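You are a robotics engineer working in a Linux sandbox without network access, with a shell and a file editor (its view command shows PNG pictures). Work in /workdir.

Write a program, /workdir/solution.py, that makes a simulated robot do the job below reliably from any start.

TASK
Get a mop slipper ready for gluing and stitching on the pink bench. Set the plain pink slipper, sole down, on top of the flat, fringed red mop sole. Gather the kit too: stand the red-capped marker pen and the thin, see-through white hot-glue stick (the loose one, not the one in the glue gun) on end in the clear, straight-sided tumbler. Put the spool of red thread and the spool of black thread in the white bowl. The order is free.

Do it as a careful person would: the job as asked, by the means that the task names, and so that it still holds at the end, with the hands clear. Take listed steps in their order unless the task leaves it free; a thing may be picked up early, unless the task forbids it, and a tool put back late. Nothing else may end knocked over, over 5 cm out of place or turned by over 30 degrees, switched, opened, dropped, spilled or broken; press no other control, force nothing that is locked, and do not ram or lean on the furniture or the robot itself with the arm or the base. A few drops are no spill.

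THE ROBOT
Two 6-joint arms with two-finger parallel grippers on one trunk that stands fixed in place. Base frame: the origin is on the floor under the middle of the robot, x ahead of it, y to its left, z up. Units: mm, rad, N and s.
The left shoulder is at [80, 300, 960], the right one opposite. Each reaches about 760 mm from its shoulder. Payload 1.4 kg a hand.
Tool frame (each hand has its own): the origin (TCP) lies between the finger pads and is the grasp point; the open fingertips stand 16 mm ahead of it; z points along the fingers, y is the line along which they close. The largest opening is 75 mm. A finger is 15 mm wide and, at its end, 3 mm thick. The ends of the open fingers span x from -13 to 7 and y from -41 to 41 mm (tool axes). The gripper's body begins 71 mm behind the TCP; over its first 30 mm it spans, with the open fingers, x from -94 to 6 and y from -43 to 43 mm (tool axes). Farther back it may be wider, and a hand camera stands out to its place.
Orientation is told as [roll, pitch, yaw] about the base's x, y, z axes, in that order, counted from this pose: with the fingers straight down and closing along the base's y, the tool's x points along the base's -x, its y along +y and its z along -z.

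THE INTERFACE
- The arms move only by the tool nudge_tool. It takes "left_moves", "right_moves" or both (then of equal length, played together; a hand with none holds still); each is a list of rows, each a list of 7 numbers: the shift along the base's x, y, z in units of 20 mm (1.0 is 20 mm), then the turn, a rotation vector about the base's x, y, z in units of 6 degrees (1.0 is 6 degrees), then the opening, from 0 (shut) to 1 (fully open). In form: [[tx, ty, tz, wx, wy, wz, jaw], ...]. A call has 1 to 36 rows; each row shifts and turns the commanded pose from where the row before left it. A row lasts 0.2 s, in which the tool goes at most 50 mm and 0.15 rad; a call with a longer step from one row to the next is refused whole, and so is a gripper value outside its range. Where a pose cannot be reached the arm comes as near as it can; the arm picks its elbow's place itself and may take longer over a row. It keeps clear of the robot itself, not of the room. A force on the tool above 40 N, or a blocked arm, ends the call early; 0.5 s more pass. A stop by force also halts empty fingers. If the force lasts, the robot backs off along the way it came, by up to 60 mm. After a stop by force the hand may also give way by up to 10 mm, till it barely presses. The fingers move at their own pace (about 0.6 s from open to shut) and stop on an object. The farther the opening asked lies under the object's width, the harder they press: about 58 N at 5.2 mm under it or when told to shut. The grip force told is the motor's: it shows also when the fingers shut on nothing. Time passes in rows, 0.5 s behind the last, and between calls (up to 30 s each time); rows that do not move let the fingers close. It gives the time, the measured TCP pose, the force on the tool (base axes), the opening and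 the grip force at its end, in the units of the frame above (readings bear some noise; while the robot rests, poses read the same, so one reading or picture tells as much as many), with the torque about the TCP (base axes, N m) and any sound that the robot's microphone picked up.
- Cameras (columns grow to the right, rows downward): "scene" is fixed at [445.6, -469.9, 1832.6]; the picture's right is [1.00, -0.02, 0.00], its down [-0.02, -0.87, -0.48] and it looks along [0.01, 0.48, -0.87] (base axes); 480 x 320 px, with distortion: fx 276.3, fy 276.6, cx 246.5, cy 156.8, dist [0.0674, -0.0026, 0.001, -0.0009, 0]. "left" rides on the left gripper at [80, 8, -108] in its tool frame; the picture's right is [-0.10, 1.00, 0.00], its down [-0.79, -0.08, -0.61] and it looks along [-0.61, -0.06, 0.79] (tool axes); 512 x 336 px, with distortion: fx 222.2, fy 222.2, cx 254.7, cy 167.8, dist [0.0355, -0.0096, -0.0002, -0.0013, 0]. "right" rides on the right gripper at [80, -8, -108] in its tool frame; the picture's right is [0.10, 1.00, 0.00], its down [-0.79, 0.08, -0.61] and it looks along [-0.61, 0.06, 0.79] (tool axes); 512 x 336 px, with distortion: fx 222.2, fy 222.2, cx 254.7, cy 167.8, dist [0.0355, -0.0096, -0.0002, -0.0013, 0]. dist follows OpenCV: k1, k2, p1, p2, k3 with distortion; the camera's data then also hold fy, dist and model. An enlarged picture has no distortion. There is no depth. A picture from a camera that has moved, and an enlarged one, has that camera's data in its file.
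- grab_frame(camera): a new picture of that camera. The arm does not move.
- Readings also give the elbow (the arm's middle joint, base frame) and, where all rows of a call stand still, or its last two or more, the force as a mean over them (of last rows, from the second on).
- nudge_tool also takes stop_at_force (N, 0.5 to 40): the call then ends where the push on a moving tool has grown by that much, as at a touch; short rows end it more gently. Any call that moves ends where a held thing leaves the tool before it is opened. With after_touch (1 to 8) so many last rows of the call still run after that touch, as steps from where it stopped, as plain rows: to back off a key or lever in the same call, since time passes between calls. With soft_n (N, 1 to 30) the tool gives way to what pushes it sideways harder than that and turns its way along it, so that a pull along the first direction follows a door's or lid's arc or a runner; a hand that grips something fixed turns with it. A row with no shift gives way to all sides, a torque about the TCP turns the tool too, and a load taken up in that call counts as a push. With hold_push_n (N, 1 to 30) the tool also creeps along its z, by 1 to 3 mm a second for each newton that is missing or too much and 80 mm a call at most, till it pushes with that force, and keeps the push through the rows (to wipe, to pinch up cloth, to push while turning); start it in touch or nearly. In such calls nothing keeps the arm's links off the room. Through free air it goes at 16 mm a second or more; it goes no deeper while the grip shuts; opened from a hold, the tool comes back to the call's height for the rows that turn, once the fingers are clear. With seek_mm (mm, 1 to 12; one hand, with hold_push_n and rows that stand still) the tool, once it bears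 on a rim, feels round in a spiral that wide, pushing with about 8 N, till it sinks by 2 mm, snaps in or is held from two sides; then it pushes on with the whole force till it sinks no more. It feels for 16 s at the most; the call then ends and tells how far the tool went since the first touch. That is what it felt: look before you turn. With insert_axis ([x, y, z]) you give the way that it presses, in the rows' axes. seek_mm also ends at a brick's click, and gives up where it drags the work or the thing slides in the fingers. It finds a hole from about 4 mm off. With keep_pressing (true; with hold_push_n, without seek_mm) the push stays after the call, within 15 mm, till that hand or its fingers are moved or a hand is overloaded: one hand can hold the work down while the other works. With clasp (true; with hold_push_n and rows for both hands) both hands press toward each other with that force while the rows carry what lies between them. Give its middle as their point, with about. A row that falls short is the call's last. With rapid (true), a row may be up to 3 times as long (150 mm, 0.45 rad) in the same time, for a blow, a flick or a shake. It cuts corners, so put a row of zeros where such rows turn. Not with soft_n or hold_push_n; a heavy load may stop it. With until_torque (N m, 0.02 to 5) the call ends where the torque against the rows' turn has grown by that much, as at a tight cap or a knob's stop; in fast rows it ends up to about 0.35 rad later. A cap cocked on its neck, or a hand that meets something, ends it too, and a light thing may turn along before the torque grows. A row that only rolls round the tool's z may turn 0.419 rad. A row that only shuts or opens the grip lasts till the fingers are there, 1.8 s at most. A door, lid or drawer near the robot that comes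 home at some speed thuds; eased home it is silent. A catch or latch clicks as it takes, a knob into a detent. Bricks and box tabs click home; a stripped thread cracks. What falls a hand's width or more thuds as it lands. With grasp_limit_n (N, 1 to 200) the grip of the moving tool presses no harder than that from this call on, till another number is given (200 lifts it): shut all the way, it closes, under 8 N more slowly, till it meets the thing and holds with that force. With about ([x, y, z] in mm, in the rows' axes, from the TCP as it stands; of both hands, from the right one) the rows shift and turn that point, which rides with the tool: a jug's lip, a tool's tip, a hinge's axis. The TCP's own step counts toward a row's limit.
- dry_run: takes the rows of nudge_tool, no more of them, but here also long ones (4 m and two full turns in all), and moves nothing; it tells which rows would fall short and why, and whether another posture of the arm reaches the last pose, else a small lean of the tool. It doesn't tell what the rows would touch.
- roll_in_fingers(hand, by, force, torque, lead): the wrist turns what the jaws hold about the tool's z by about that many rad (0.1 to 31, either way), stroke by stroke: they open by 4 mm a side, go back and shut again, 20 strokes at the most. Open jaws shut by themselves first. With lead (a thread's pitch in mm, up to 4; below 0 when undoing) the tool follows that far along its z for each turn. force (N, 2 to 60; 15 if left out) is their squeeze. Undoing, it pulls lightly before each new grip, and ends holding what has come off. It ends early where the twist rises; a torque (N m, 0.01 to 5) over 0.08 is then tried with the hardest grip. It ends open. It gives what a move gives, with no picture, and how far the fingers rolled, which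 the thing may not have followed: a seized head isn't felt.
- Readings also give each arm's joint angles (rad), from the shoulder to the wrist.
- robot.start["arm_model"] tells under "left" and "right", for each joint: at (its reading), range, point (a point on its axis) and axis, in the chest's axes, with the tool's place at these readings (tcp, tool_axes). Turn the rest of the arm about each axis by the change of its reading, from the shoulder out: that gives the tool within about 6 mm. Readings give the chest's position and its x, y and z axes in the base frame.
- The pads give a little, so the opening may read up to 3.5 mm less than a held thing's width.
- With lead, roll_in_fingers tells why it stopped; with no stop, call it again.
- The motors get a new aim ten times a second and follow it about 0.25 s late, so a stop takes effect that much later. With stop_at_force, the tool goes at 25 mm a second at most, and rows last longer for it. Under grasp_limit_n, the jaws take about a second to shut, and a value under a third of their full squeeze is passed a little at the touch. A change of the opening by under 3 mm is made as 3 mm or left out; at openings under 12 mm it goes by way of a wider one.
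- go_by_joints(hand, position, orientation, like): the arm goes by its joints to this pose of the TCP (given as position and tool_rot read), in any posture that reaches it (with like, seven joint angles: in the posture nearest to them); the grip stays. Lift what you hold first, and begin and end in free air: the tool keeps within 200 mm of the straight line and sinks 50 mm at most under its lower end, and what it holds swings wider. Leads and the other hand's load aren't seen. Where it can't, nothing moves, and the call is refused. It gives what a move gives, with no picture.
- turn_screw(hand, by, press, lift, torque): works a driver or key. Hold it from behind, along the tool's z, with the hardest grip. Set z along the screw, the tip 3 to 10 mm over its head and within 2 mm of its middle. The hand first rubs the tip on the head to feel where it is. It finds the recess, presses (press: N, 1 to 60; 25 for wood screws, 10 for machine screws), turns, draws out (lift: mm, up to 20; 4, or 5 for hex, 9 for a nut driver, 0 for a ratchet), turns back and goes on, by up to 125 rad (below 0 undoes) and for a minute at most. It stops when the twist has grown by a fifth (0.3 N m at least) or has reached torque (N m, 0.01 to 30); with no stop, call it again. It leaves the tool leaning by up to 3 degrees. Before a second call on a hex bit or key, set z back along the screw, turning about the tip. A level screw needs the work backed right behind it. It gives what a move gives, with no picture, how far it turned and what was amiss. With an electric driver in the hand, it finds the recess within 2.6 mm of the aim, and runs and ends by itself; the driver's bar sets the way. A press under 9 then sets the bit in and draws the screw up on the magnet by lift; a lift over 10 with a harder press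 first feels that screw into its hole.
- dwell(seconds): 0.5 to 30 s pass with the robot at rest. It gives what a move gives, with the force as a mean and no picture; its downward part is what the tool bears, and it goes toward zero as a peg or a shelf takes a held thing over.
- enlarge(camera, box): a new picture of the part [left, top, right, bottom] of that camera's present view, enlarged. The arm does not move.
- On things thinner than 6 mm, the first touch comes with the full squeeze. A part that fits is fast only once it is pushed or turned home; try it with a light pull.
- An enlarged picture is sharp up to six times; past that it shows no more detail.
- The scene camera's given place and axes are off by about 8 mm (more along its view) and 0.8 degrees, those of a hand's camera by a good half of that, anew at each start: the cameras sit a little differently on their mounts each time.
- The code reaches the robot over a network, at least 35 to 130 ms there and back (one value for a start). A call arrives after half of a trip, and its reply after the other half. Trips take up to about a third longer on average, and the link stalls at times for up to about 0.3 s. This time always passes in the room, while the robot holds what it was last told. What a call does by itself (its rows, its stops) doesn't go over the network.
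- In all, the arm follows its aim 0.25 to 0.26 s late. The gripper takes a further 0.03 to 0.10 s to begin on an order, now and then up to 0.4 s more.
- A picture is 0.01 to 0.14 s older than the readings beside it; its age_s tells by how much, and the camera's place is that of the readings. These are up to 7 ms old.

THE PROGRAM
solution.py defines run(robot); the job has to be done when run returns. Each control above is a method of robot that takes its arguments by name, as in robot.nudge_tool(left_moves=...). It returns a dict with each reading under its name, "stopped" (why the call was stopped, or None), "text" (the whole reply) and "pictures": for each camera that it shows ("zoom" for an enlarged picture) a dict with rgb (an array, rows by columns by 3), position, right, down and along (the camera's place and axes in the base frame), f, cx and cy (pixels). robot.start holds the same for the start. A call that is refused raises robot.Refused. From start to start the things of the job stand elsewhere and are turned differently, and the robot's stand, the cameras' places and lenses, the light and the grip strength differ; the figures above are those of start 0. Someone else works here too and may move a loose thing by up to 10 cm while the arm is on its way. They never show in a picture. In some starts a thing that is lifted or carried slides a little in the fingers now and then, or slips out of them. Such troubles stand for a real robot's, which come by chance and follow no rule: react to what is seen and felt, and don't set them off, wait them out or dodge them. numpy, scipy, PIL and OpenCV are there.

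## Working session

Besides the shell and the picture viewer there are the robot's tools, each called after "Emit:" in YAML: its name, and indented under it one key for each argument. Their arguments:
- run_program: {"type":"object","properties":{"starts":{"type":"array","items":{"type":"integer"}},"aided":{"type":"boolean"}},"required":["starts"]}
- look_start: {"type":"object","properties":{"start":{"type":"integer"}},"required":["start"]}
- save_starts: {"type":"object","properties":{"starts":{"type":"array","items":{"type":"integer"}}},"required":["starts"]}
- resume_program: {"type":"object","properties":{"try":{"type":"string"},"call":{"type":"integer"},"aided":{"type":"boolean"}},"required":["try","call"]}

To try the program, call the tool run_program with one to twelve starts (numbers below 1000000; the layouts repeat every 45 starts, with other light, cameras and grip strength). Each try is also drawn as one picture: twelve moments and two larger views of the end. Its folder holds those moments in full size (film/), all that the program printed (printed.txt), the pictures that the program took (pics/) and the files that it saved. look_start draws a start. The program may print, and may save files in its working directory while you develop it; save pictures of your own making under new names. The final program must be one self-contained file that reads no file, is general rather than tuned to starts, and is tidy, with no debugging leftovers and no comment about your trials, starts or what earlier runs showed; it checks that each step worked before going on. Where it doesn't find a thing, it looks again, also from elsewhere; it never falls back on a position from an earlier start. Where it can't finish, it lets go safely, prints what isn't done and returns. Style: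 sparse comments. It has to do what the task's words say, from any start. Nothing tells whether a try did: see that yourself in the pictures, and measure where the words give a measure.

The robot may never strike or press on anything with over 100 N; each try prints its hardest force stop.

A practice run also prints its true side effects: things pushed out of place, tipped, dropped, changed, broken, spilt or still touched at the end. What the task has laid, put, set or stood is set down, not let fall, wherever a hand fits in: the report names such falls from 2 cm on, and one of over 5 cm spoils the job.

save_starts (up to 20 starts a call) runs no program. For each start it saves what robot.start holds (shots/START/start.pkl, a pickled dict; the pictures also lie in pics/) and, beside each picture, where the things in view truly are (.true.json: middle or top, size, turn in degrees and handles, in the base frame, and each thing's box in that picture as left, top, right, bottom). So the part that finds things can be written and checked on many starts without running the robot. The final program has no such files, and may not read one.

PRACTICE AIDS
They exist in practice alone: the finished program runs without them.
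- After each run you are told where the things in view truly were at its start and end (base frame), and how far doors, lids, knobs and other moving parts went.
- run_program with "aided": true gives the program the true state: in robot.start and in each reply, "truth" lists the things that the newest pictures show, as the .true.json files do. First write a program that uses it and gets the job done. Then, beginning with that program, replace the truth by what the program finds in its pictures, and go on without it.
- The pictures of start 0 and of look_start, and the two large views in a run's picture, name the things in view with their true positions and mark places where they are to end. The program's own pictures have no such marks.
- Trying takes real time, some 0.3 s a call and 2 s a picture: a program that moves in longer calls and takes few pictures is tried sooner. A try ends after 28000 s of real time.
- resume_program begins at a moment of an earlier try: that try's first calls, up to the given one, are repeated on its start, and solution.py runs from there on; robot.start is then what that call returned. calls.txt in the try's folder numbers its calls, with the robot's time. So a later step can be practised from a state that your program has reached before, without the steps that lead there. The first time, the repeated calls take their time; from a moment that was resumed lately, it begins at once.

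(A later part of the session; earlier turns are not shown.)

Emit:
run_program:
  starts: [16,18,25,26,27,28,29,30,31,32,33,34]
  aided: true

```text
start 16: the program ran to its end; ended at 325 s after 172 calls; force stops 0; side effects: none; picture: runs/017_start16/film.png
truly, at the start (base frame, mm): thread spool middle [713.0, -162.0, 821.0], turned -32.0 degrees; white bowl middle [535.0, 50.0, 831.0], turned 74.0 degrees; thread spool middle [675.0, -52.0, 821.0], turned -13.0 degrees; glue stick middle [480.0, -151.0, 803.0], turned 72.0 degrees; tumbler middle [633.0, -165.0, 855.0], turned 89.0 degrees; marker pen middle [594.0, -356.0, 809.0], turned -165.0 degrees; right-foot plain slipper middle [600.0, 211.0, 834.0], turned 0.0 degrees; mop sole middle [537.0, 448.0, 808.0], turned -89.0 degrees; craft drawer middle [670.0, 300.0, 673.0], slid to 0.0 (shut 0.0, open 340.0); mending drawer middle [670.0, -233.0, 673.0], slid to 0.0 (shut 0.0, open 340.0)
truly, at the end (base frame, mm): thread spool middle [721.0, -203.0, 814.0], turned 13.0 degrees; white bowl middle [535.0, 50.0, 831.0], turned 74.0 degrees; thread spool middle [549.0, 60.0, 828.0], turned 12.0 degrees; tumbler middle [633.0, -165.0, 855.0], turned 89.0 degrees; marker pen middle [622.0, -165.0, 875.0], turned -172.0 degrees; right-foot plain slipper middle [536.0, 448.0, 850.0], turned 90.0 degrees; mop sole middle [537.0, 448.0, 808.0], turned -89.0 degrees
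truly, parts that move: craft drawer slides from 0 (shut) to 340 (open) mm: 0 at the start, 0 to 0 on the way, 0 at the end; mending drawer slides from 0 (shut) to 340 (open) mm: 0 at the start, 0 to 0 on the way, 0 at the end; glue gun trigger slides from 0 (shut) to 14 (open) mm: -0 at the start, -0 to -0 on the way, -0 at the end; loaded glue stick slides from 0 (shut) to 80 (open) mm: 0 at the start, 0 to 0 on the way, 0 at the end
Not done: the red spool is not in its place (bowl).

start 18: the program ran to its end; ended at 530 s after 274 calls; force stops 0; side effects: none; picture: runs/017_start18/film.png
truly, at the start (base frame, mm): thread spool middle [780.0, 11.0, 821.0], turned 148.0 degrees; white bowl middle [590.0, 30.0, 831.0], turned 0.0 degrees; thread spool middle [636.0, -86.0, 821.0], turned 143.0 degrees; glue stick middle [535.0, -114.0, 803.0], turned -46.0 degrees; tumbler middle [777.0, -182.0, 855.0], turned -163.0 degrees; marker pen middle [527.0, -275.0, 809.0], turned 68.0 degrees; right-foot plain slipper middle [650.0, 211.0, 834.0], turned 0.0 degrees; mop sole middle [701.0, 420.0, 808.0], turned 20.0 degrees; craft drawer middle [720.0, 300.0, 673.0], slid to 0.0 (shut 0.0, open 340.0); mending drawer middle [720.0, -233.0, 673.0], slid to 0.0 (shut 0.0, open 340.0)
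truly, at the end (base frame, mm): thread spool middle [780.0, 11.0, 821.0], turned 148.0 degrees; white bowl middle [590.0, 30.0, 831.0], turned 0.0 degrees; thread spool middle [604.0, 41.0, 828.0], turned 134.0 degrees; tumbler middle [777.0, -182.0, 855.0], turned -163.0 degrees; marker pen middle [784.0, -174.0, 876.0], turned -4.0 degrees; right-foot plain slipper middle [704.0, 417.0, 850.0], turned 20.0 degrees; mop sole middle [701.0, 420.0, 808.0], turned 20.0 degrees
truly, parts that move: craft drawer slides from 0 (shut) to 340 (open) mm: 0 at the start, 0 to 0 on the way, 0 at the end; mending drawer slides from 0 (shut) to 340 (open) mm: 0 at the start, 0 to 0 on the way, 0 at the end; glue gun trigger slides from 0 (shut) to 14 (open) mm: -0 at the start, -0 to -0 on the way, -0 at the end
Not done: the red spool is not in its place (bowl).

start 25: the program ran to its end; ended at 412 s after 244 calls; force stops 0; side effects: none; picture: runs/017_start25/film.png
truly, at the start (base frame, mm): thread spool middle [677.0, -303.0, 821.0], turned -167.0 degrees; white bowl middle [638.0, -68.0, 831.0], turned 0.0 degrees; thread spool middle [524.0, -154.0, 821.0], turned 132.0 degrees; glue stick middle [670.0, -238.0, 803.0], turned -8.0 degrees; tumbler middle [632.0, -414.0, 855.0], turned 106.0 degrees; marker pen middle [533.0, -390.0, 809.0], turned 85.0 degrees; right-foot plain slipper middle [658.0, 142.0, 834.0], turned -171.0 degrees; mop sole middle [674.0, 319.0, 808.0], turned 5.0 degrees; mending drawer middle [720.0, -333.0, 673.0], slid to 0.0 (shut 0.0, open 340.0); craft drawer middle [720.0, 200.0, 673.0], slid to 0.0 (shut 0.0, open 340.0)
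truly, at the end (base frame, mm): thread spool middle [647.0, -57.0, 828.0], turned -132.0 degrees; white bowl middle [636.0, -67.0, 831.0], turned 2.0 degrees; thread spool middle [613.0, -71.0, 828.0], turned 153.0 degrees; tumbler middle [632.0, -414.0, 855.0], turned 106.0 degrees; marker pen middle [640.0, -404.0, 877.0], turned -21.0 degrees; right-foot plain slipper middle [675.0, 309.0, 850.0], turned -176.0 degrees; mop sole middle [674.0, 320.0, 808.0], turned 5.0 degrees
truly, parts that move: mending drawer slides from 0 (shut) to 340 (open) mm: 0 at the start, 0 to 0 on the way, 0 at the end; craft drawer slides from 0 (shut) to 340 (open) mm: 0 at the start, 0 to 0 on the way, 0 at the end; glue gun trigger slides from 0 (shut) to 14 (open) mm: -0 at the start, -0 to -0 on the way, -0 at the end; loaded glue stick slides from 0 (shut) to 80 (open) mm: 0 at the start, 0 to 0 on the way, 0 at the end

start 26: the program ran to its end; ended at 315 s after 176 calls; force stops 0; side effects: none; picture: runs/017_start26/film.png
truly, at the start (base frame, mm): thread spool middle [676.0, -66.0, 821.0], turned -152.0 degrees; white bowl middle [554.0, -5.0, 831.0], turned -89.0 degrees; thread spool middle [639.0, -168.0, 821.0], turned 33.0 degrees; glue stick middle [552.0, -215.0, 803.0], turned -166.0 degrees; tumbler middle [731.0, -259.0, 855.0], turned 30.0 degrees; marker pen middle [479.0, -352.0, 809.0], turned -104.0 degrees; right-foot plain slipper middle [614.0, 156.0, 834.0], turned -173.0 degrees; mop sole middle [605.0, 356.0, 808.0], turned 170.0 degrees; mending drawer middle [670.0, -283.0, 673.0], slid to 0.0 (shut 0.0, open 340.0); craft drawer middle [670.0, 250.0, 673.0], slid to 0.0 (shut 0.0, open 340.0)
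truly, at the end (base frame, mm): thread spool middle [570.0, 4.0, 828.0], turned -175.0 degrees; white bowl middle [554.0, -5.0, 831.0], turned -89.0 degrees; thread spool middle [542.0, -14.0, 828.0], turned 61.0 degrees; tumbler middle [731.0, -259.0, 855.0], turned 30.0 degrees; marker pen middle [725.0, -251.0, 877.0], turned -30.0 degrees; right-foot plain slipper middle [599.0, 352.0, 850.0], turned 170.0 degrees; mop sole middle [603.0, 357.0, 808.0], turned 169.0 degrees
truly, parts that move: mending drawer slides from 0 (shut) to 340 (open) mm: 0 at the start, 0 to 0 on the way, 0 at the end; craft drawer slides from 0 (shut) to 340 (open) mm: 0 at the start, 0 to 0 on the way, 0 at the end; glue gun trigger slides from 0 (shut) to 14 (open) mm: -0 at the start, -0 to -0 on the way, -0 at the end; loaded glue stick slides from 0 (shut) to 80 (open) mm: 0 at the start, 0 to 0 on the way, 0 at the end; glue gun switch slides from 0 (shut) to 12 (open) mm: 0 at the start, 0 to 0 on the way, 0 at the end

start 27: the program ran to its end; ended at 302 s after 184 calls; force stops 0; side effects: none; picture: runs/017_start27/film.png
truly, at the start (base frame, mm): thread spool middle [712.0, -223.0, 821.0], turned 153.0 degrees; white bowl middle [632.0, -5.0, 831.0], turned 122.0 degrees; thread spool middle [501.0, -55.0, 821.0], turned -78.0 degrees; glue stick middle [578.0, -213.0, 803.0], turned 12.0 degrees; tumbler middle [702.0, -338.0, 855.0], turned -82.0 degrees; marker pen middle [466.0, -171.0, 809.0], turned -94.0 degrees; right-foot plain slipper middle [600.0, 161.0, 834.0], turned 0.0 degrees; mop sole middle [663.0, 348.0, 808.0], turned 3.0 degrees; mending drawer middle [670.0, -283.0, 673.0], slid to 0.0 (shut 0.0, open 340.0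); craft drawer middle [670.0, 250.0, 673.0], slid to 0.0 (shut 0.0, open 340.0)
truly, at the end (base frame, mm): thread spool middle [650.0, 6.0, 828.0], turned -168.0 degrees; white bowl middle [632.0, -5.0, 831.0], turned 122.0 degrees; thread spool middle [622.0, -9.0, 828.0], turned -77.0 degrees; tumbler middle [702.0, -338.0, 855.0], turned -82.0 degrees; marker pen middle [697.0, -330.0, 877.0], turned 13.0 degrees; right-foot plain slipper middle [661.0, 349.0, 850.0], turned 3.0 degrees; mop sole middle [664.0, 348.0, 808.0], turned 3.0 degrees
truly, parts that move: mending drawer slides from 0 (shut) to 340 (open) mm: 0 at the start, 0 to 0 on the way, 0 at the end; craft drawer slides from 0 (shut) to 340 (open) mm: 0 at the start, 0 to 0 on the way, 0 at the end; glue gun trigger slides from 0 (shut) to 14 (open) mm: -0 at the start, -0 to -0 on the way, -0 at the end; glue gun switch slides from 0 (shut) to 12 (open) mm: 0 at the start, 0 to 0 on the way, 0 at the end; loaded glue stick slides from 0 (shut) to 80 (open) mm: 0 at the start, 0 to 0 on the way, 0 at the end

start 28: the program ran to its end; ended at 322 s after 195 calls; force stops 0; side effects: none; picture: runs/017_start28/film.png
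truly, at the start (base frame, mm): thread spool middle [681.0, -111.0, 821.0], turned 2.0 degrees; white bowl middle [569.0, 15.0, 831.0], turned 2.0 degrees; thread spool middle [707.0, -54.0, 821.0], turned 31.0 degrees; glue stick middle [548.0, -139.0, 803.0], turned -89.0 degrees; tumbler middle [654.0, -222.0, 855.0], turned -81.0 degrees; marker pen middle [572.0, -350.0, 809.0], turned -101.0 degrees; right-foot plain slipper middle [650.0, 161.0, 834.0], turned 0.0 degrees; mop sole middle [731.0, 422.0, 808.0], turned -1.0 degrees; mending drawer middle [720.0, -283.0, 673.0], slid to 0.0 (shut 0.0, open 340.0); craft drawer middle [720.0, 250.0, 673.0], slid to 0.0 (shut 0.0, open 340.0)
truly, at the end (base frame, mm): thread spool middle [586.0, 23.0, 828.0], turned 27.0 degrees; white bowl middle [569.0, 15.0, 831.0], turned 2.0 degrees; thread spool middle [546.0, 0.0, 832.0], turned 20.0 degrees; glue stick middle [665.0, -216.0, 855.0], turned 62.0 degrees; tumbler middle [654.0, -222.0, 855.0], turned -81.0 degrees; marker pen middle [643.0, -217.0, 877.0], turned -16.0 degrees; right-foot plain slipper middle [728.0, 419.0, 850.0], turned -1.0 degrees; mop sole middle [732.0, 422.0, 808.0], turned -1.0 degrees
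truly, parts that move: mending drawer slides from 0 (shut) to 340 (open) mm: 0 at the start, 0 to 0 on the way, 0 at the end; craft drawer slides from 0 (shut) to 340 (open) mm: 0 at the start, 0 to 0 on the way, 0 at the end; glue gun trigger slides from 0 (shut) to 14 (open) mm: -0 at the start, -0 to -0 on the way, -0 at the end; glue gun switch slides from 0 (shut) to 12 (open) mm: 0 at the start, 0 to 0 on the way, 0 at the end; loaded glue stick slides from 0 (shut) to 80 (open) mm: 0 at the start, 0 to 0 on the way, 0 at the end

start 29: the program ran to its end; ended at 354 s after 210 calls; force stops 0; side effects: none; picture: runs/017_start29/film.png
truly, at the start (base frame, mm): thread spool middle [720.0, -106.0, 821.0], turned -162.0 degrees; white bowl middle [563.0, -73.0, 831.0], turned 0.0 degrees; thread spool middle [630.0, -208.0, 821.0], turned 71.0 degrees; glue stick middle [540.0, -210.0, 803.0], turned 90.0 degrees; tumbler middle [705.0, -429.0, 855.0], turned -90.0 degrees; marker pen middle [601.0, -330.0, 809.0], turned 110.0 degrees; right-foot plain slipper middle [617.0, 98.0, 834.0], turned -169.0 degrees; mop sole middle [624.0, 365.0, 808.0], turned 92.0 degrees; mending drawer middle [720.0, -333.0, 673.0], slid to 0.0 (shut 0.0, open 340.0); craft drawer middle [720.0, 200.0, 673.0], slid to 0.0 (shut 0.0, open 340.0)
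truly, at the end (base frame, mm): thread spool middle [576.0, -65.0, 828.0], turned -159.0 degrees; white bowl middle [563.0, -73.0, 831.0], turned 0.0 degrees; thread spool middle [551.0, -79.0, 828.0], turned 107.0 degrees; tumbler middle [705.0, -429.0, 855.0], turned -90.0 degrees; marker pen middle [697.0, -425.0, 877.0], turned 170.0 degrees; right-foot plain slipper middle [611.0, 383.0, 850.0], turned -88.0 degrees; mop sole middle [624.0, 366.0, 808.0], turned 92.0 degrees
truly, parts that move: mending drawer slides from 0 (shut) to 340 (open) mm: 0 at the start, 0 to 0 on the way, 0 at the end; craft drawer slides from 0 (shut) to 340 (open) mm: 0 at the start, 0 to 0 on the way, 0 at the end; shoe care drawer slides from 0 (shut) to 340 (open) mm: 0 at the start, 0 to 0 on the way, 0 at the end; glue gun trigger slides from 0 (shut) to 14 (open) mm: -0 at the start, -0 to -0 on the way, -0 at the end; glue gun switch slides from 0 (shut) to 12 (open) mm: 0 at the start, 0 to 0 on the way, 0 at the end

start 30: the program ran to its end; ended at 319 s after 193 calls; force stops 0; side effects: none; picture: runs/017_start30/film.png
truly, at the start (base frame, mm): thread spool middle [515.0, -128.0, 821.0], turned 117.0 degrees; white bowl middle [670.0, -63.0, 831.0], turned -154.0 degrees; thread spool middle [592.0, -332.0, 821.0], turned -178.0 degrees; glue stick middle [510.0, -279.0, 803.0], turned -124.0 degrees; tumbler middle [710.0, -308.0, 855.0], turned -157.0 degrees; marker pen middle [602.0, -434.0, 809.0], turned 129.0 degrees; right-foot plain slipper middle [600.0, 111.0, 834.0], turned 0.0 degrees; mop sole middle [625.0, 314.0, 808.0], turned 161.0 degrees; mending drawer middle [670.0, -333.0, 673.0], slid to 0.0 (shut 0.0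, open 340.0); craft drawer middle [670.0, 200.0, 673.0], slid to 0.0 (shut 0.0, open 340.0)
truly, at the end (base frame, mm): thread spool middle [689.0, -53.0, 828.0], turned 114.0 degrees; white bowl middle [670.0, -63.0, 831.0], turned -154.0 degrees; thread spool middle [662.0, -66.0, 828.0], turned -152.0 degrees; tumbler middle [710.0, -308.0, 855.0], turned -157.0 degrees; marker pen middle [719.0, -307.0, 875.0], turned -178.0 degrees; right-foot plain slipper middle [621.0, 314.0, 850.0], turned -21.0 degrees; mop sole middle [625.0, 314.0, 808.0], turned 160.0 degrees
truly, parts that move: mending drawer slides from 0 (shut) to 340 (open) mm: 0 at the start, 0 to 0 on the way, 0 at the end; craft drawer slides from 0 (shut) to 340 (open) mm: 0 at the start, 0 to 0 on the way, 0 at the end; glue gun trigger slides from 0 (shut) to 14 (open) mm: -0 at the start, -0 to -0 on the way, -0 at the end; glue gun switch slides from 0 (shut) to 12 (open) mm: 0 at the start, 0 to 0 on the way, 0 at the end; loaded glue stick slides from 0 (shut) to 80 (open) mm: 0 at the start, 0 to 0 on the way, 0 at the end

start 31: the program ran to its end; ended at 311 s after 184 calls; force stops 0; side effects: none; picture: runs/017_start31/film.png
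truly, at the start (base frame, mm): thread spool middle [666.0, -199.0, 821.0], turned -142.0 degrees; white bowl middle [667.0, -3.0, 831.0], turned 101.0 degrees; thread spool middle [546.0, -74.0, 821.0], turned 156.0 degrees; glue stick middle [510.0, -218.0, 803.0], turned -163.0 degrees; tumbler middle [662.0, -355.0, 855.0], turned 159.0 degrees; marker pen middle [505.0, -436.0, 809.0], turned -105.0 degrees; right-foot plain slipper middle [608.0, 174.0, 834.0], turned -175.0 degrees; mop sole middle [576.0, 389.0, 808.0], turned 19.0 degrees; mending drawer middle [670.0, -283.0, 673.0], slid to 0.0 (shut 0.0, open 340.0); craft drawer middle [670.0, 250.0, 673.0], slid to 0.0 (shut 0.0, open 340.0)
truly, at the end (base frame, mm): thread spool middle [658.0, -15.0, 828.0], turned -123.0 degrees; white bowl middle [667.0, -3.0, 831.0], turned 101.0 degrees; thread spool middle [689.0, -3.0, 824.0], turned -63.0 degrees; tumbler middle [662.0, -355.0, 855.0], turned 159.0 degrees; marker pen middle [654.0, -350.0, 876.0], turned -6.0 degrees; right-foot plain slipper middle [572.0, 387.0, 850.0], turned -159.0 degrees; mop sole middle [576.0, 389.0, 808.0], turned 19.0 degrees
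truly, parts that move: mending drawer slides from 0 (shut) to 340 (open) mm: 0 at the start, 0 to 0 on the way, 0 at the end; craft drawer slides from 0 (shut) to 340 (open) mm: 0 at the start, 0 to 0 on the way, 0 at the end; glue gun trigger slides from 0 (shut) to 14 (open) mm: -0 at the start, -0 to -0 on the way, -0 at the end; loaded glue stick slides from 0 (shut) to 80 (open) mm: 0 at the start, 0 to 0 on the way, 0 at the end; glue gun switch slides from 0 (shut) to 12 (open) mm: 0 at the start, 0 to 0 on the way, 0 at the end

start 32: the program ran to its end; ended at 380 s after 242 calls; force stops 1, the hardest at 40 N; side effects: none; picture: runs/017_start32/film.png
truly, at the start (base frame, mm): thread spool middle [769.0, -244.0, 821.0], turned -14.0 degrees; white bowl middle [540.0, -70.0, 831.0], turned 0.0 degrees; thread spool middle [668.0, -265.0, 821.0], turned 88.0 degrees; glue stick middle [478.0, -275.0, 803.0], turned 121.0 degrees; tumbler middle [587.0, -407.0, 855.0], turned 33.0 degrees; marker pen middle [574.0, -256.0, 809.0], turned 49.0 degrees; right-foot plain slipper middle [569.0, 72.0, 834.0], turned 1.0 degrees; mop sole middle [710.0, 257.0, 808.0], turned 178.0 degrees; mending drawer middle [670.0, -333.0, 673.0], slid to 0.0 (shut 0.0, open 340.0); craft drawer middle [670.0, 200.0, 673.0], slid to 0.0 (shut 0.0, open 340.0)
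truly, at the end (base frame, mm): thread spool middle [552.0, -63.0, 828.0], turned 7.0 degrees; white bowl middle [540.0, -70.0, 831.0], turned 0.0 degrees; thread spool middle [523.0, -78.0, 828.0], turned 130.0 degrees; glue stick middle [596.0, -423.0, 858.0], turned -43.0 degrees; tumbler middle [587.0, -407.0, 855.0], turned 33.0 degrees; marker pen middle [597.0, -397.0, 876.0], turned 16.0 degrees; right-foot plain slipper middle [727.0, 274.0, 850.0], turned -2.0 degrees; mop sole middle [721.0, 253.0, 808.0], turned 178.0 degrees
truly, parts that move: mending drawer slides from 0 (shut) to 340 (open) mm: 0 at the start, 0 to 0 on the way, 0 at the end; craft drawer slides from 0 (shut) to 340 (open) mm: 0 at the start, 0 to 0 on the way, 0 at the end; glue gun trigger slides from 0 (shut) to 14 (open) mm: -0 at the start, -0 to -0 on the way, -0 at the end; loaded glue stick slides from 0 (shut) to 80 (open) mm: 0 at the start, 0 to 0 on the way, 0 at the end; glue gun switch slides from 0 (shut) to 12 (open) mm: 0 at the start, 0 to 0 on the way, 0 at the end

start 33: the program ran to its end; ended at 308 s after 182 calls; force stops 0; side effects: none; picture: runs/017_start33/film.png
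truly, at the start (base frame, mm): thread spool middle [542.0, -226.0, 821.0], turned 90.0 degrees; white bowl middle [535.0, -66.0, 831.0], turned -14.0 degrees; thread spool middle [662.0, -94.0, 821.0], turned 22.0 degrees; glue stick middle [496.0, -189.0, 803.0], turned 173.0 degrees; tumbler middle [646.0, -312.0, 855.0], turned -114.0 degrees; marker pen middle [531.0, -414.0, 809.0], turned -161.0 degrees; right-foot plain slipper middle [733.0, 185.0, 834.0], turned -39.0 degrees; mop sole middle [604.0, 412.0, 808.0], turned 178.0 degrees; mending drawer middle [670.0, -283.0, 673.0], slid to 0.0 (shut 0.0, open 340.0); craft drawer middle [670.0, 250.0, 673.0], slid to 0.0 (shut 0.0, open 340.0)
truly, at the end (base frame, mm): thread spool middle [553.0, -61.0, 828.0], turned 107.0 degrees; white bowl middle [535.0, -66.0, 831.0], turned -14.0 degrees; thread spool middle [516.0, -76.0, 828.0], turned 52.0 degrees; tumbler middle [646.0, -312.0, 855.0], turned -114.0 degrees; marker pen middle [638.0, -298.0, 877.0], turned 97.0 degrees; right-foot plain slipper middle [603.0, 414.0, 850.0], turned 0.0 degrees; mop sole middle [604.0, 411.0, 808.0], turned 178.0 degrees
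truly, parts that move: mending drawer slides from 0 (shut) to 340 (open) mm: 0 at the start, 0 to 0 on the way, 0 at the end; craft drawer slides from 0 (shut) to 340 (open) mm: 0 at the start, 0 to 0 on the way, 0 at the end; glue gun trigger slides from 0 (shut) to 14 (open) mm: -0 at the start, -0 to -0 on the way, -0 at the end; glue gun switch slides from 0 (shut) to 12 (open) mm: 0 at the start, 0 to 0 on the way, 0 at the end; loaded glue stick slides from 0 (shut) to 80 (open) mm: 0 at the start, 0 to 0 on the way, 0 at the end

start 34: the program ran to its end; ended at 659 s after 402 calls; force stops 0; side effects: none; picture: runs/017_start34/film.png
truly, at the start (base frame, mm): thread spool middle [773.0, -152.0, 821.0], turned -33.0 degrees; white bowl middle [536.0, 4.0, 831.0], turned -175.0 degrees; thread spool middle [656.0, -65.0, 821.0], turned -111.0 degrees; glue stick middle [540.0, -203.0, 803.0], turned 95.0 degrees; tumbler middle [626.0, -387.0, 855.0], turned -70.0 degrees; marker pen middle [498.0, -336.0, 809.0], turned -54.0 degrees; right-foot plain slipper middle [640.0, 166.0, 834.0], turned -5.0 degrees; mop sole middle [549.0, 429.0, 808.0], turned -108.0 degrees; mending drawer middle [670.0, -283.0, 673.0], slid to 0.0 (shut 0.0, open 340.0); craft drawer middle [670.0, 250.0, 673.0], slid to 0.0 (shut 0.0, open 340.0)
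truly, at the end (base frame, mm): thread spool middle [793.0, -167.0, 821.0], turned 14.0 degrees; white bowl middle [536.0, 4.0, 831.0], turned -175.0 degrees; thread spool middle [554.0, -7.0, 828.0], turned -112.0 degrees; tumbler middle [626.0, -387.0, 855.0], turned -70.0 degrees; marker pen middle [627.0, -378.0, 876.0], turned -28.0 degrees; right-foot plain slipper middle [545.0, 424.0, 850.0], turned 71.0 degrees; mop sole middle [549.0, 429.0, 808.0], turned -108.0 degrees
truly, parts that move: mending drawer slides from 0 (shut) to 340 (open) mm: 0 at the start, 0 to 0 on the way, 0 at the end; craft drawer slides from 0 (shut) to 340 (open) mm: 0 at the start, 0 to 0 on the way, 0 at the end; glue gun trigger slides from 0 (shut) to 14 (open) mm: -0 at the start, -0 to -0 on the way, -0 at the end; loaded glue stick slides from 0 (shut) to 80 (open) mm: 0 at the start, 0 to 0 on the way, 0 at the end; glue gun switch slides from 0 (shut) to 12 (open) mm: 0 at the start, 0 to 0 on the way, 0 at the end
Not done: the red spool is not in its place (bowl).
```

```bash
cd /workdir/dev && python3 s.py 017; f(){ grep -E "red spool|red s:.*\]\s*$" ../runs/017_start$1/notes.txt | grep -vE "taking.*-> *$|look \[" | sed 's/  */ /g' | cut -c1-150; }; echo 16; f 16 | tail -n +2 | head -40; echo 18;  f 18 | head -50
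```

```text
017_start16    BAD spool | sl  1/ 179/0 sp 314/90 sp 17/ 0 ma 11/100/7 gl? | t322 cpu 86   Not done: the red spool is not in its place (bowl).
017_start18    BAD spool | sl  4/   0/0 sp 191/ 0 sp 18/ 0 ma 11/90/9 gl? | t527 cpu 90   Not done: the red spool is not in its place (bowl).
017_start25    OK  | sl 11/ 179/0 sp 15/ 0 sp 23/ 0 ma 13/90/9 gl? | t410 cpu 73  ['something is in the way', 'something is in the way', 'the tumbler does not keep its place'] 
017_start26    OK  | sl  6/   1/0 sp 18/ 0 sp 15/ 0 ma 10/90/9 gl? | t312 cpu 71   
017_start27    OK  | sl  3/   0/0 sp 21/ 0 sp 11/ 0 ma  9/91/9 gl? | t299 cpu 55   
017_start28    OK  | sl  5/   0/0 sp 19/ 0 sp 27/22 ma 12/90/9 gl 13/90/8 | t320 cpu 61   
017_start29    OK  | sl 21/-180/0 sp 15/ 0 sp 13/ 0 ma  9/90/9 gl? | t351 cpu 61  ['stopped in row 5 (right hand): the held '] 
017_start30    OK  | sl  4/ 179/0 sp 21/ 0 sp  9/ 0 ma  9/69/8 gl? | t316 cpu 56   
017_start31    OK  | sl  4/-178/0 sp 15/ 0 sp 22/80 ma  9/90/9 gl 10/85/8 | t308 cpu 57   
017_start32    OK  | sl 22/-180/0 sp 14/ 0 sp 19/ 0 ma 14/85/7 gl 18/79/8 | t377 cpu 72  ['stopped in row 2 (left hand): the force ', 'stopped in row 6 (right hand): the held ', 'stopped in row 7 (right hand): the held '] 
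017_start33    OK  | sl  3/-178/0 sp 19/ 0 sp 21/ 0 ma 16/81/8 gl? | t305 cpu 53   
017_start34    BAD spool | sl  6/ 179/0 sp 309/ 0 sp 21/ 0 ma  9/90/9 gl? | t657 cpu 119  ['the fingers missed the red spool', 'the red spool has gone', 'the black spool has gone', 'the black spool has moved', 'the black spool has moved', 'the fingers missed the red spool', 'the black spool has moved', 'the black spool has moved', 'the fingers missed the red spool', 'the black spool has moved', 'the fingers missed the red spool', 'the fingers missed the red spool', 'the fingers missed the red spool'] Not done: the red spool is not in its place (bowl).
16
 14 fuse [scene] -> bowl:[1.00,0.42] marke:[0.91,0.68] red s:[0.97,0.95] black:[1.00,0.23] tumbl:[0.60,1.00] glue :[0.98,0.74] 
 14 fuse [scene] -> bowl:[1.00,1.00] slipp:[0.97,0.48] marke:[0.95,0.68] red s:[0.99,1.00] black:[0.85,1.00] tumbl:[0.57,1.00] glue :[0.99,0.74] 
 14 fuse [scene] -> mop s:[1.00,0.46] bowl:[1.00,1.00] slipp:[0.88,1.00] marke:[0.98,0.55] red s:[0.99,1.00] black:[0.86,1.00] tumbl:[0.52,1.00] glue 
 14 fuse [scene] -> marke:[0.96,0.68] red s:[0.98,1.00] black:[0.85,1.00] tumbl:[0.58,1.00] 
 14 fuse [scene] -> bowl:[1.00,0.75] slipp:[1.00,0.42] marke:[0.98,0.63] red s:[0.99,1.00] black:[0.88,1.00] tumbl:[0.55,1.00] glue :[0.98,0.74] 
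 14 fuse [scene] -> mop s:[1.00,0.35] bowl:[1.00,1.00] slipp:[0.89,1.00] marke:[0.98,0.34] red s:[0.99,1.00] black:[0.89,1.00] tumbl:[0.58,0.40] glue 
 14 fuse [scene] -> mop s:[0.99,1.00] bowl:[1.00,0.48] slipp:[0.90,1.00] red s:[1.00,0.23] black:[0.89,1.00] 
 20 fuse [left] -> mop s:[0.91,0.69] bowl:[0.93,0.58] slipp:[0.90,1.00] marke:[0.99,0.43] red s:[0.99,0.45] glue :[-0.20,0.79] 
 20 fuse [left] -> mop s:[0.95,0.44] bowl:[0.98,0.69] slipp:[0.95,0.55] red s:[0.97,1.00] black:[0.92,1.00] 
 20 fuse [left] -> mop s:[1.00,0.43] bowl:[0.96,0.67] slipp:[0.85,0.73] marke:[0.94,0.18] red s:[0.76,0.21] black:[0.92,0.45] 
 31 fuse [scene] -> mop s:[0.96,0.65] bowl:[0.98,0.42] slipp:[0.81,1.00] marke:[1.00,0.45] red s:[0.99,1.00] black:[0.89,1.00] tumbl:[0.73,0.67] glue 
 38 fuse [scene] -> mop s:[0.96,0.65] bowl:[1.00,0.38] slipp:[0.79,0.96] marke:[0.99,0.45] red s:[0.99,1.00] black:[0.89,1.00] tumbl:[0.73,0.67] glue 
 66 fuse [right] -> bowl:[1.00,0.11] red s:[0.94,0.50] black:[0.75,0.91] 
 66 fuse [scene] -> bowl:[1.00,0.85] marke:[1.00,0.47] red s:[0.98,1.00] black:[0.81,1.00] tumbl:[0.87,0.22] glue :[1.00,0.71] 
 71 fuse [right] -> red s:[0.85,0.58] black:[0.74,1.00] 
 71 fuse [scene] -> bowl:[1.00,0.85] marke:[0.99,0.37] red s:[0.98,1.00] black:[0.80,0.59] glue :[1.00,0.26] 
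 95 fuse [scene] -> bowl:[1.00,1.00] marke:[0.93,0.45] red s:[1.00,0.73] tumbl:[0.61,1.00] glue :[1.00,0.76] 
 95 fuse [scene] -> bowl:[1.00,1.00] marke:[0.92,0.45] red s:[1.00,0.73] tumbl:[0.61,1.00] glue :[1.00,0.67] 
100 fuse [scene] -> bowl:[1.00,1.00] marke:[0.92,0.47] red s:[1.00,0.73] tumbl:[0.61,1.00] glue :[1.00,0.17] 
111 fuse [scene] -> bowl:[1.00,0.62] marke:[0.95,0.74] red s:[0.98,1.00] tumbl:[0.62,1.00] 
113 fuse [scene] -> bowl:[1.00,0.62] marke:[0.92,0.74] red s:[0.98,1.00] tumbl:[0.56,1.00] 
115 fuse [scene] -> bowl:[1.00,0.62] marke:[0.95,0.74] red s:[0.98,1.00] tumbl:[0.61,1.00] 
117 fuse [scene] -> bowl:[1.00,0.62] marke:[0.87,0.74] red s:[0.98,1.00] tumbl:[0.57,1.00] 
120 fuse [scene] -> bowl:[1.00,0.62] marke:[0.99,0.47] red s:[0.98,1.00] tumbl:[0.72,0.52] 
125 fuse [scene] -> bowl:[1.00,0.62] marke:[0.96,0.74] red s:[0.98,1.00] tumbl:[0.60,1.00] 
125 drawing [right,red spool] -> Move(c6.4 p[ 711.5 -169.5 843.3] pitch78 gap0) [ 10.6 -48.9 0. ]
125 drawing [left,red spool] -> None
125 choose -> [right,red spool,draw] 
125 drawing [right,red spool] -> Move(c6.4 p[ 711.5 -169.5 843.3] pitch78 gap0) [ 10.6 -48.9 0. ]
129 fuse [scene] -> bowl:[1.00,0.39] red s:[0.98,1.00] tumbl:[0.74,0.71] 
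129 drawing [right,red spool] -> Move(c7.9 p[ 711.6 -169.5 843.3] pitch78 gap0) [ 10.6 -48.9 0. ]
130 approach [right,red spool,f,50] -> Move(c7.9 p[ 711.6 -169.5 843.3] pitch78 gap0) 
133 fuse [scene] -> bowl:[1.00,0.39] red s:[0.93,0.77] tumbl:[0.88,0.08] 
133 search [red spool,25] -> [0.80,S,[ 714.3 -159.1 800. ]] 
135 draw [right,red spool] -> 
140 fuse [scene] -> bowl:[1.00,0.22] marke:[0.96,0.68] red s:[0.27,1.00] tumbl:[0.60,1.00] 
140 search [red spool,140] -> [0.61,lying,[ 722.2 -199.8 800. ]] 
140 fuse [scene] -> bowl:[1.00,0.22] marke:[0.96,0.68] red s:[0.68,1.00] tumbl:[0.60,1.00] 
140 in_place [red spool,scene] -> False 
144 fuse [scene] -> bowl:[1.00,0.20] marke:[0.82,0.71] red s:[0.68,1.00] tumbl:[0.58,1.00] 
18
 14 search [red spool,inf] -> [0.98,S,[778.7 9. 800. ]] 
 14 fuse [scene] -> bowl:[1.00,1.00] slipp:[1.00,0.29] marke:[0.80,1.00] red s:[1.00,0.95] black:[0.89,1.00] tumbl:[0.87,1.00] glue :[0.99,0.55] 
 14 fuse [scene] -> mop s:[1.00,0.30] bowl:[1.00,1.00] slipp:[0.91,1.00] marke:[0.81,1.00] red s:[1.00,1.00] black:[0.89,1.00] glue :[0.97,0.57] 
 14 fuse [scene] -> bowl:[1.00,0.23] marke:[0.81,1.00] red s:[1.00,0.32] black:[0.89,1.00] tumbl:[0.86,1.00] glue :[0.99,0.40] 
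 14 fuse [scene] -> bowl:[1.00,1.00] slipp:[0.99,0.32] marke:[0.80,1.00] red s:[1.00,1.00] black:[0.89,1.00] tumbl:[0.86,1.00] glue :[0.98,0.55] 
 14 fuse [scene] -> mop s:[0.99,0.48] bowl:[1.00,1.00] slipp:[0.93,1.00] red s:[1.00,1.00] black:[0.89,1.00] tumbl:[0.86,1.00] glue :[0.99,0.52] 
 14 fuse [scene] -> mop s:[1.00,1.00] slipp:[0.95,1.00] red s:[1.00,1.00] 
 27 fuse [right] -> mop s:[0.89,0.19] bowl:[0.95,0.77] slipp:[0.69,0.58] marke:[0.79,1.00] red s:[0.97,0.64] black:[0.92,1.00] glue :[0.63,1.00] 
 31 fuse [left] -> mop s:[0.89,0.46] bowl:[1.00,0.29] slipp:[-0.01,0.61] red s:[0.91,1.00] 
 31 fuse [scene] -> mop s:[1.00,0.59] bowl:[0.99,0.65] slipp:[-0.01,0.92] marke:[0.94,0.12] red s:[1.00,1.00] black:[0.87,1.00] tumbl:[1.00,0.26] glue
 31 fuse [left] -> mop s:[0.90,0.46] bowl:[1.00,0.29] slipp:[0.91,0.68] red s:[0.91,1.00] 
 31 fuse [scene] -> mop s:[1.00,0.59] bowl:[0.99,0.65] slipp:[0.92,1.00] marke:[0.94,0.12] red s:[1.00,1.00] black:[0.87,1.00] tumbl:[1.00,0.26] glue 
 34 fuse [left] -> mop s:[0.88,0.19] slipp:[0.21,0.61] red s:[0.82,1.00] 
 34 fuse [scene] -> mop s:[1.00,0.65] bowl:[0.98,0.27] slipp:[0.75,0.95] red s:[1.00,1.00] black:[0.88,1.00] tumbl:[1.00,0.72] glue :[0.98,0.29] 
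 34 fuse [left] -> mop s:[0.89,0.19] slipp:[0.82,0.61] red s:[0.85,1.00] 
 34 fuse [scene] -> mop s:[1.00,0.65] bowl:[0.98,0.27] slipp:[0.84,0.95] red s:[1.00,1.00] black:[0.88,1.00] tumbl:[1.00,0.72] glue :[0.98,0.29] 
 41 fuse [left] -> mop s:[0.98,0.19] slipp:[0.52,0.60] red s:[0.88,1.00] 
 41 fuse [scene] -> mop s:[1.00,0.65] bowl:[1.00,0.39] slipp:[0.86,0.87] red s:[1.00,1.00] black:[0.89,1.00] tumbl:[1.00,0.70] glue :[0.95,0.55] 
 54 fuse [scene] -> mop s:[0.98,0.63] red s:[1.00,0.91] 
 61 fuse [scene] -> mop s:[0.98,0.72] red s:[1.00,0.91] 
 66 fuse [scene] -> mop s:[0.93,0.88] slipp:[0.99,1.00] red s:[1.00,0.91] 
 70 fuse [right] -> mop s:[0.75,0.28] bowl:[0.86,0.69] slipp:[0.98,0.44] red s:[0.87,0.75] black:[0.70,1.00] 
 70 fuse [scene] -> bowl:[1.00,1.00] marke:[0.88,0.33] red s:[0.99,1.00] black:[0.84,1.00] tumbl:[0.86,1.00] glue :[1.00,0.36] 
 74 fuse [right] -> red s:[0.91,0.71] black:[0.76,1.00] 
 74 fuse [scene] -> bowl:[1.00,1.00] marke:[0.79,0.09] red s:[0.99,1.00] black:[0.81,0.95] tumbl:[0.86,1.00] glue :[1.00,0.26] 
 85 fuse [right] -> mop s:[0.82,0.58] bowl:[0.98,0.67] slipp:[0.97,0.55] red s:[0.90,0.88] 
 85 fuse [scene] -> bowl:[1.00,0.83] marke:[0.93,0.76] red s:[0.99,1.00] glue :[1.00,0.52] 
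 89 fuse [scene] -> bowl:[1.00,0.68] marke:[0.93,0.76] red s:[0.99,1.00] glue :[1.00,0.50] 
 94 fuse [scene] -> bowl:[1.00,1.00] marke:[0.93,0.76] red s:[0.99,1.00] glue :[0.99,0.55] 
111 fuse [scene] -> bowl:[1.00,0.29] marke:[0.81,1.00] red s:[1.00,0.41] tumbl:[0.89,1.00] 
113 fuse [scene] -> bowl:[1.00,0.29] marke:[0.83,1.00] red s:[0.99,0.41] tumbl:[0.84,1.00] 
120 fuse [scene] -> bowl:[1.00,0.29] marke:[0.82,1.00] red s:[0.99,0.41] tumbl:[1.00,0.76] 
126 fuse [scene] -> bowl:[1.00,0.29] marke:[0.83,1.00] red s:[0.99,0.41] tumbl:[0.86,1.00] 
126 drawing [left,red spool] -> Move(c17.1 p[761.6 19.9 846.5] pitch66 gap0) [-30.8 39.4 0. ]
126 drawing [right,red spool] -> Move(c24.7 p[760. 0.8 844.9] pitch72 gap0) [-29.9 -40.1 0. ]
143 fuse [scene] -> bowl:[1.00,0.29] red s:[0.99,0.41] tumbl:[0.99,0.84] 
149 fuse [scene] -> bowl:[1.00,0.29] red s:[0.99,0.41] tumbl:[1.00,0.52] 
156 fuse [scene] -> bowl:[1.00,0.29] red s:[0.99,0.41] tumbl:[0.84,1.00] 
156 drawing [left,red spool] -> Move(c17.0 p[761.3 19.9 846.5] pitch66 gap0) [-30.8 39.4 0. ]
156 drawing [right,red spool] -> Move(c24.6 p[759.8 0.7 844.9] pitch72 gap0) [-29.9 -40.1 0. ]
156 choose -> [left,red spool,draw] 
156 drawing [left,red spool] -> Move(c17.0 p[761.3 19.9 846.5] pitch66 gap0) [-30.8 39.4 0. ]
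160 fuse [left] -> red s:[-0.03,1.00] 
160 fuse [scene] -> red s:[0.96,1.00] tumbl:[1.00,0.65] 
160 search [red spool,140] -> [0.49,S,[795.9 -6.1 800. ]] 
160 drawing [left,red spool] -> Move(c18.6 p[761.3 19.8 846.5] pitch66 gap0) [-30.8 39.4 0. ]
163 approach [left,red spool,f,50] -> Move(c18.6 p[761.3 19.8 846.5] pitch66 gap0) 
169 fuse [left] -> bowl:[-0.00,0.06] red s:[-0.18,0.46] 
169 fuse [scene] -> bowl:[1.00,0.05] red s:[0.98,0.68] tumbl:[1.00,0.65] 
169 search [red spool,140] -> [0.48,S,[779.7 8.6 800. ]] 
```

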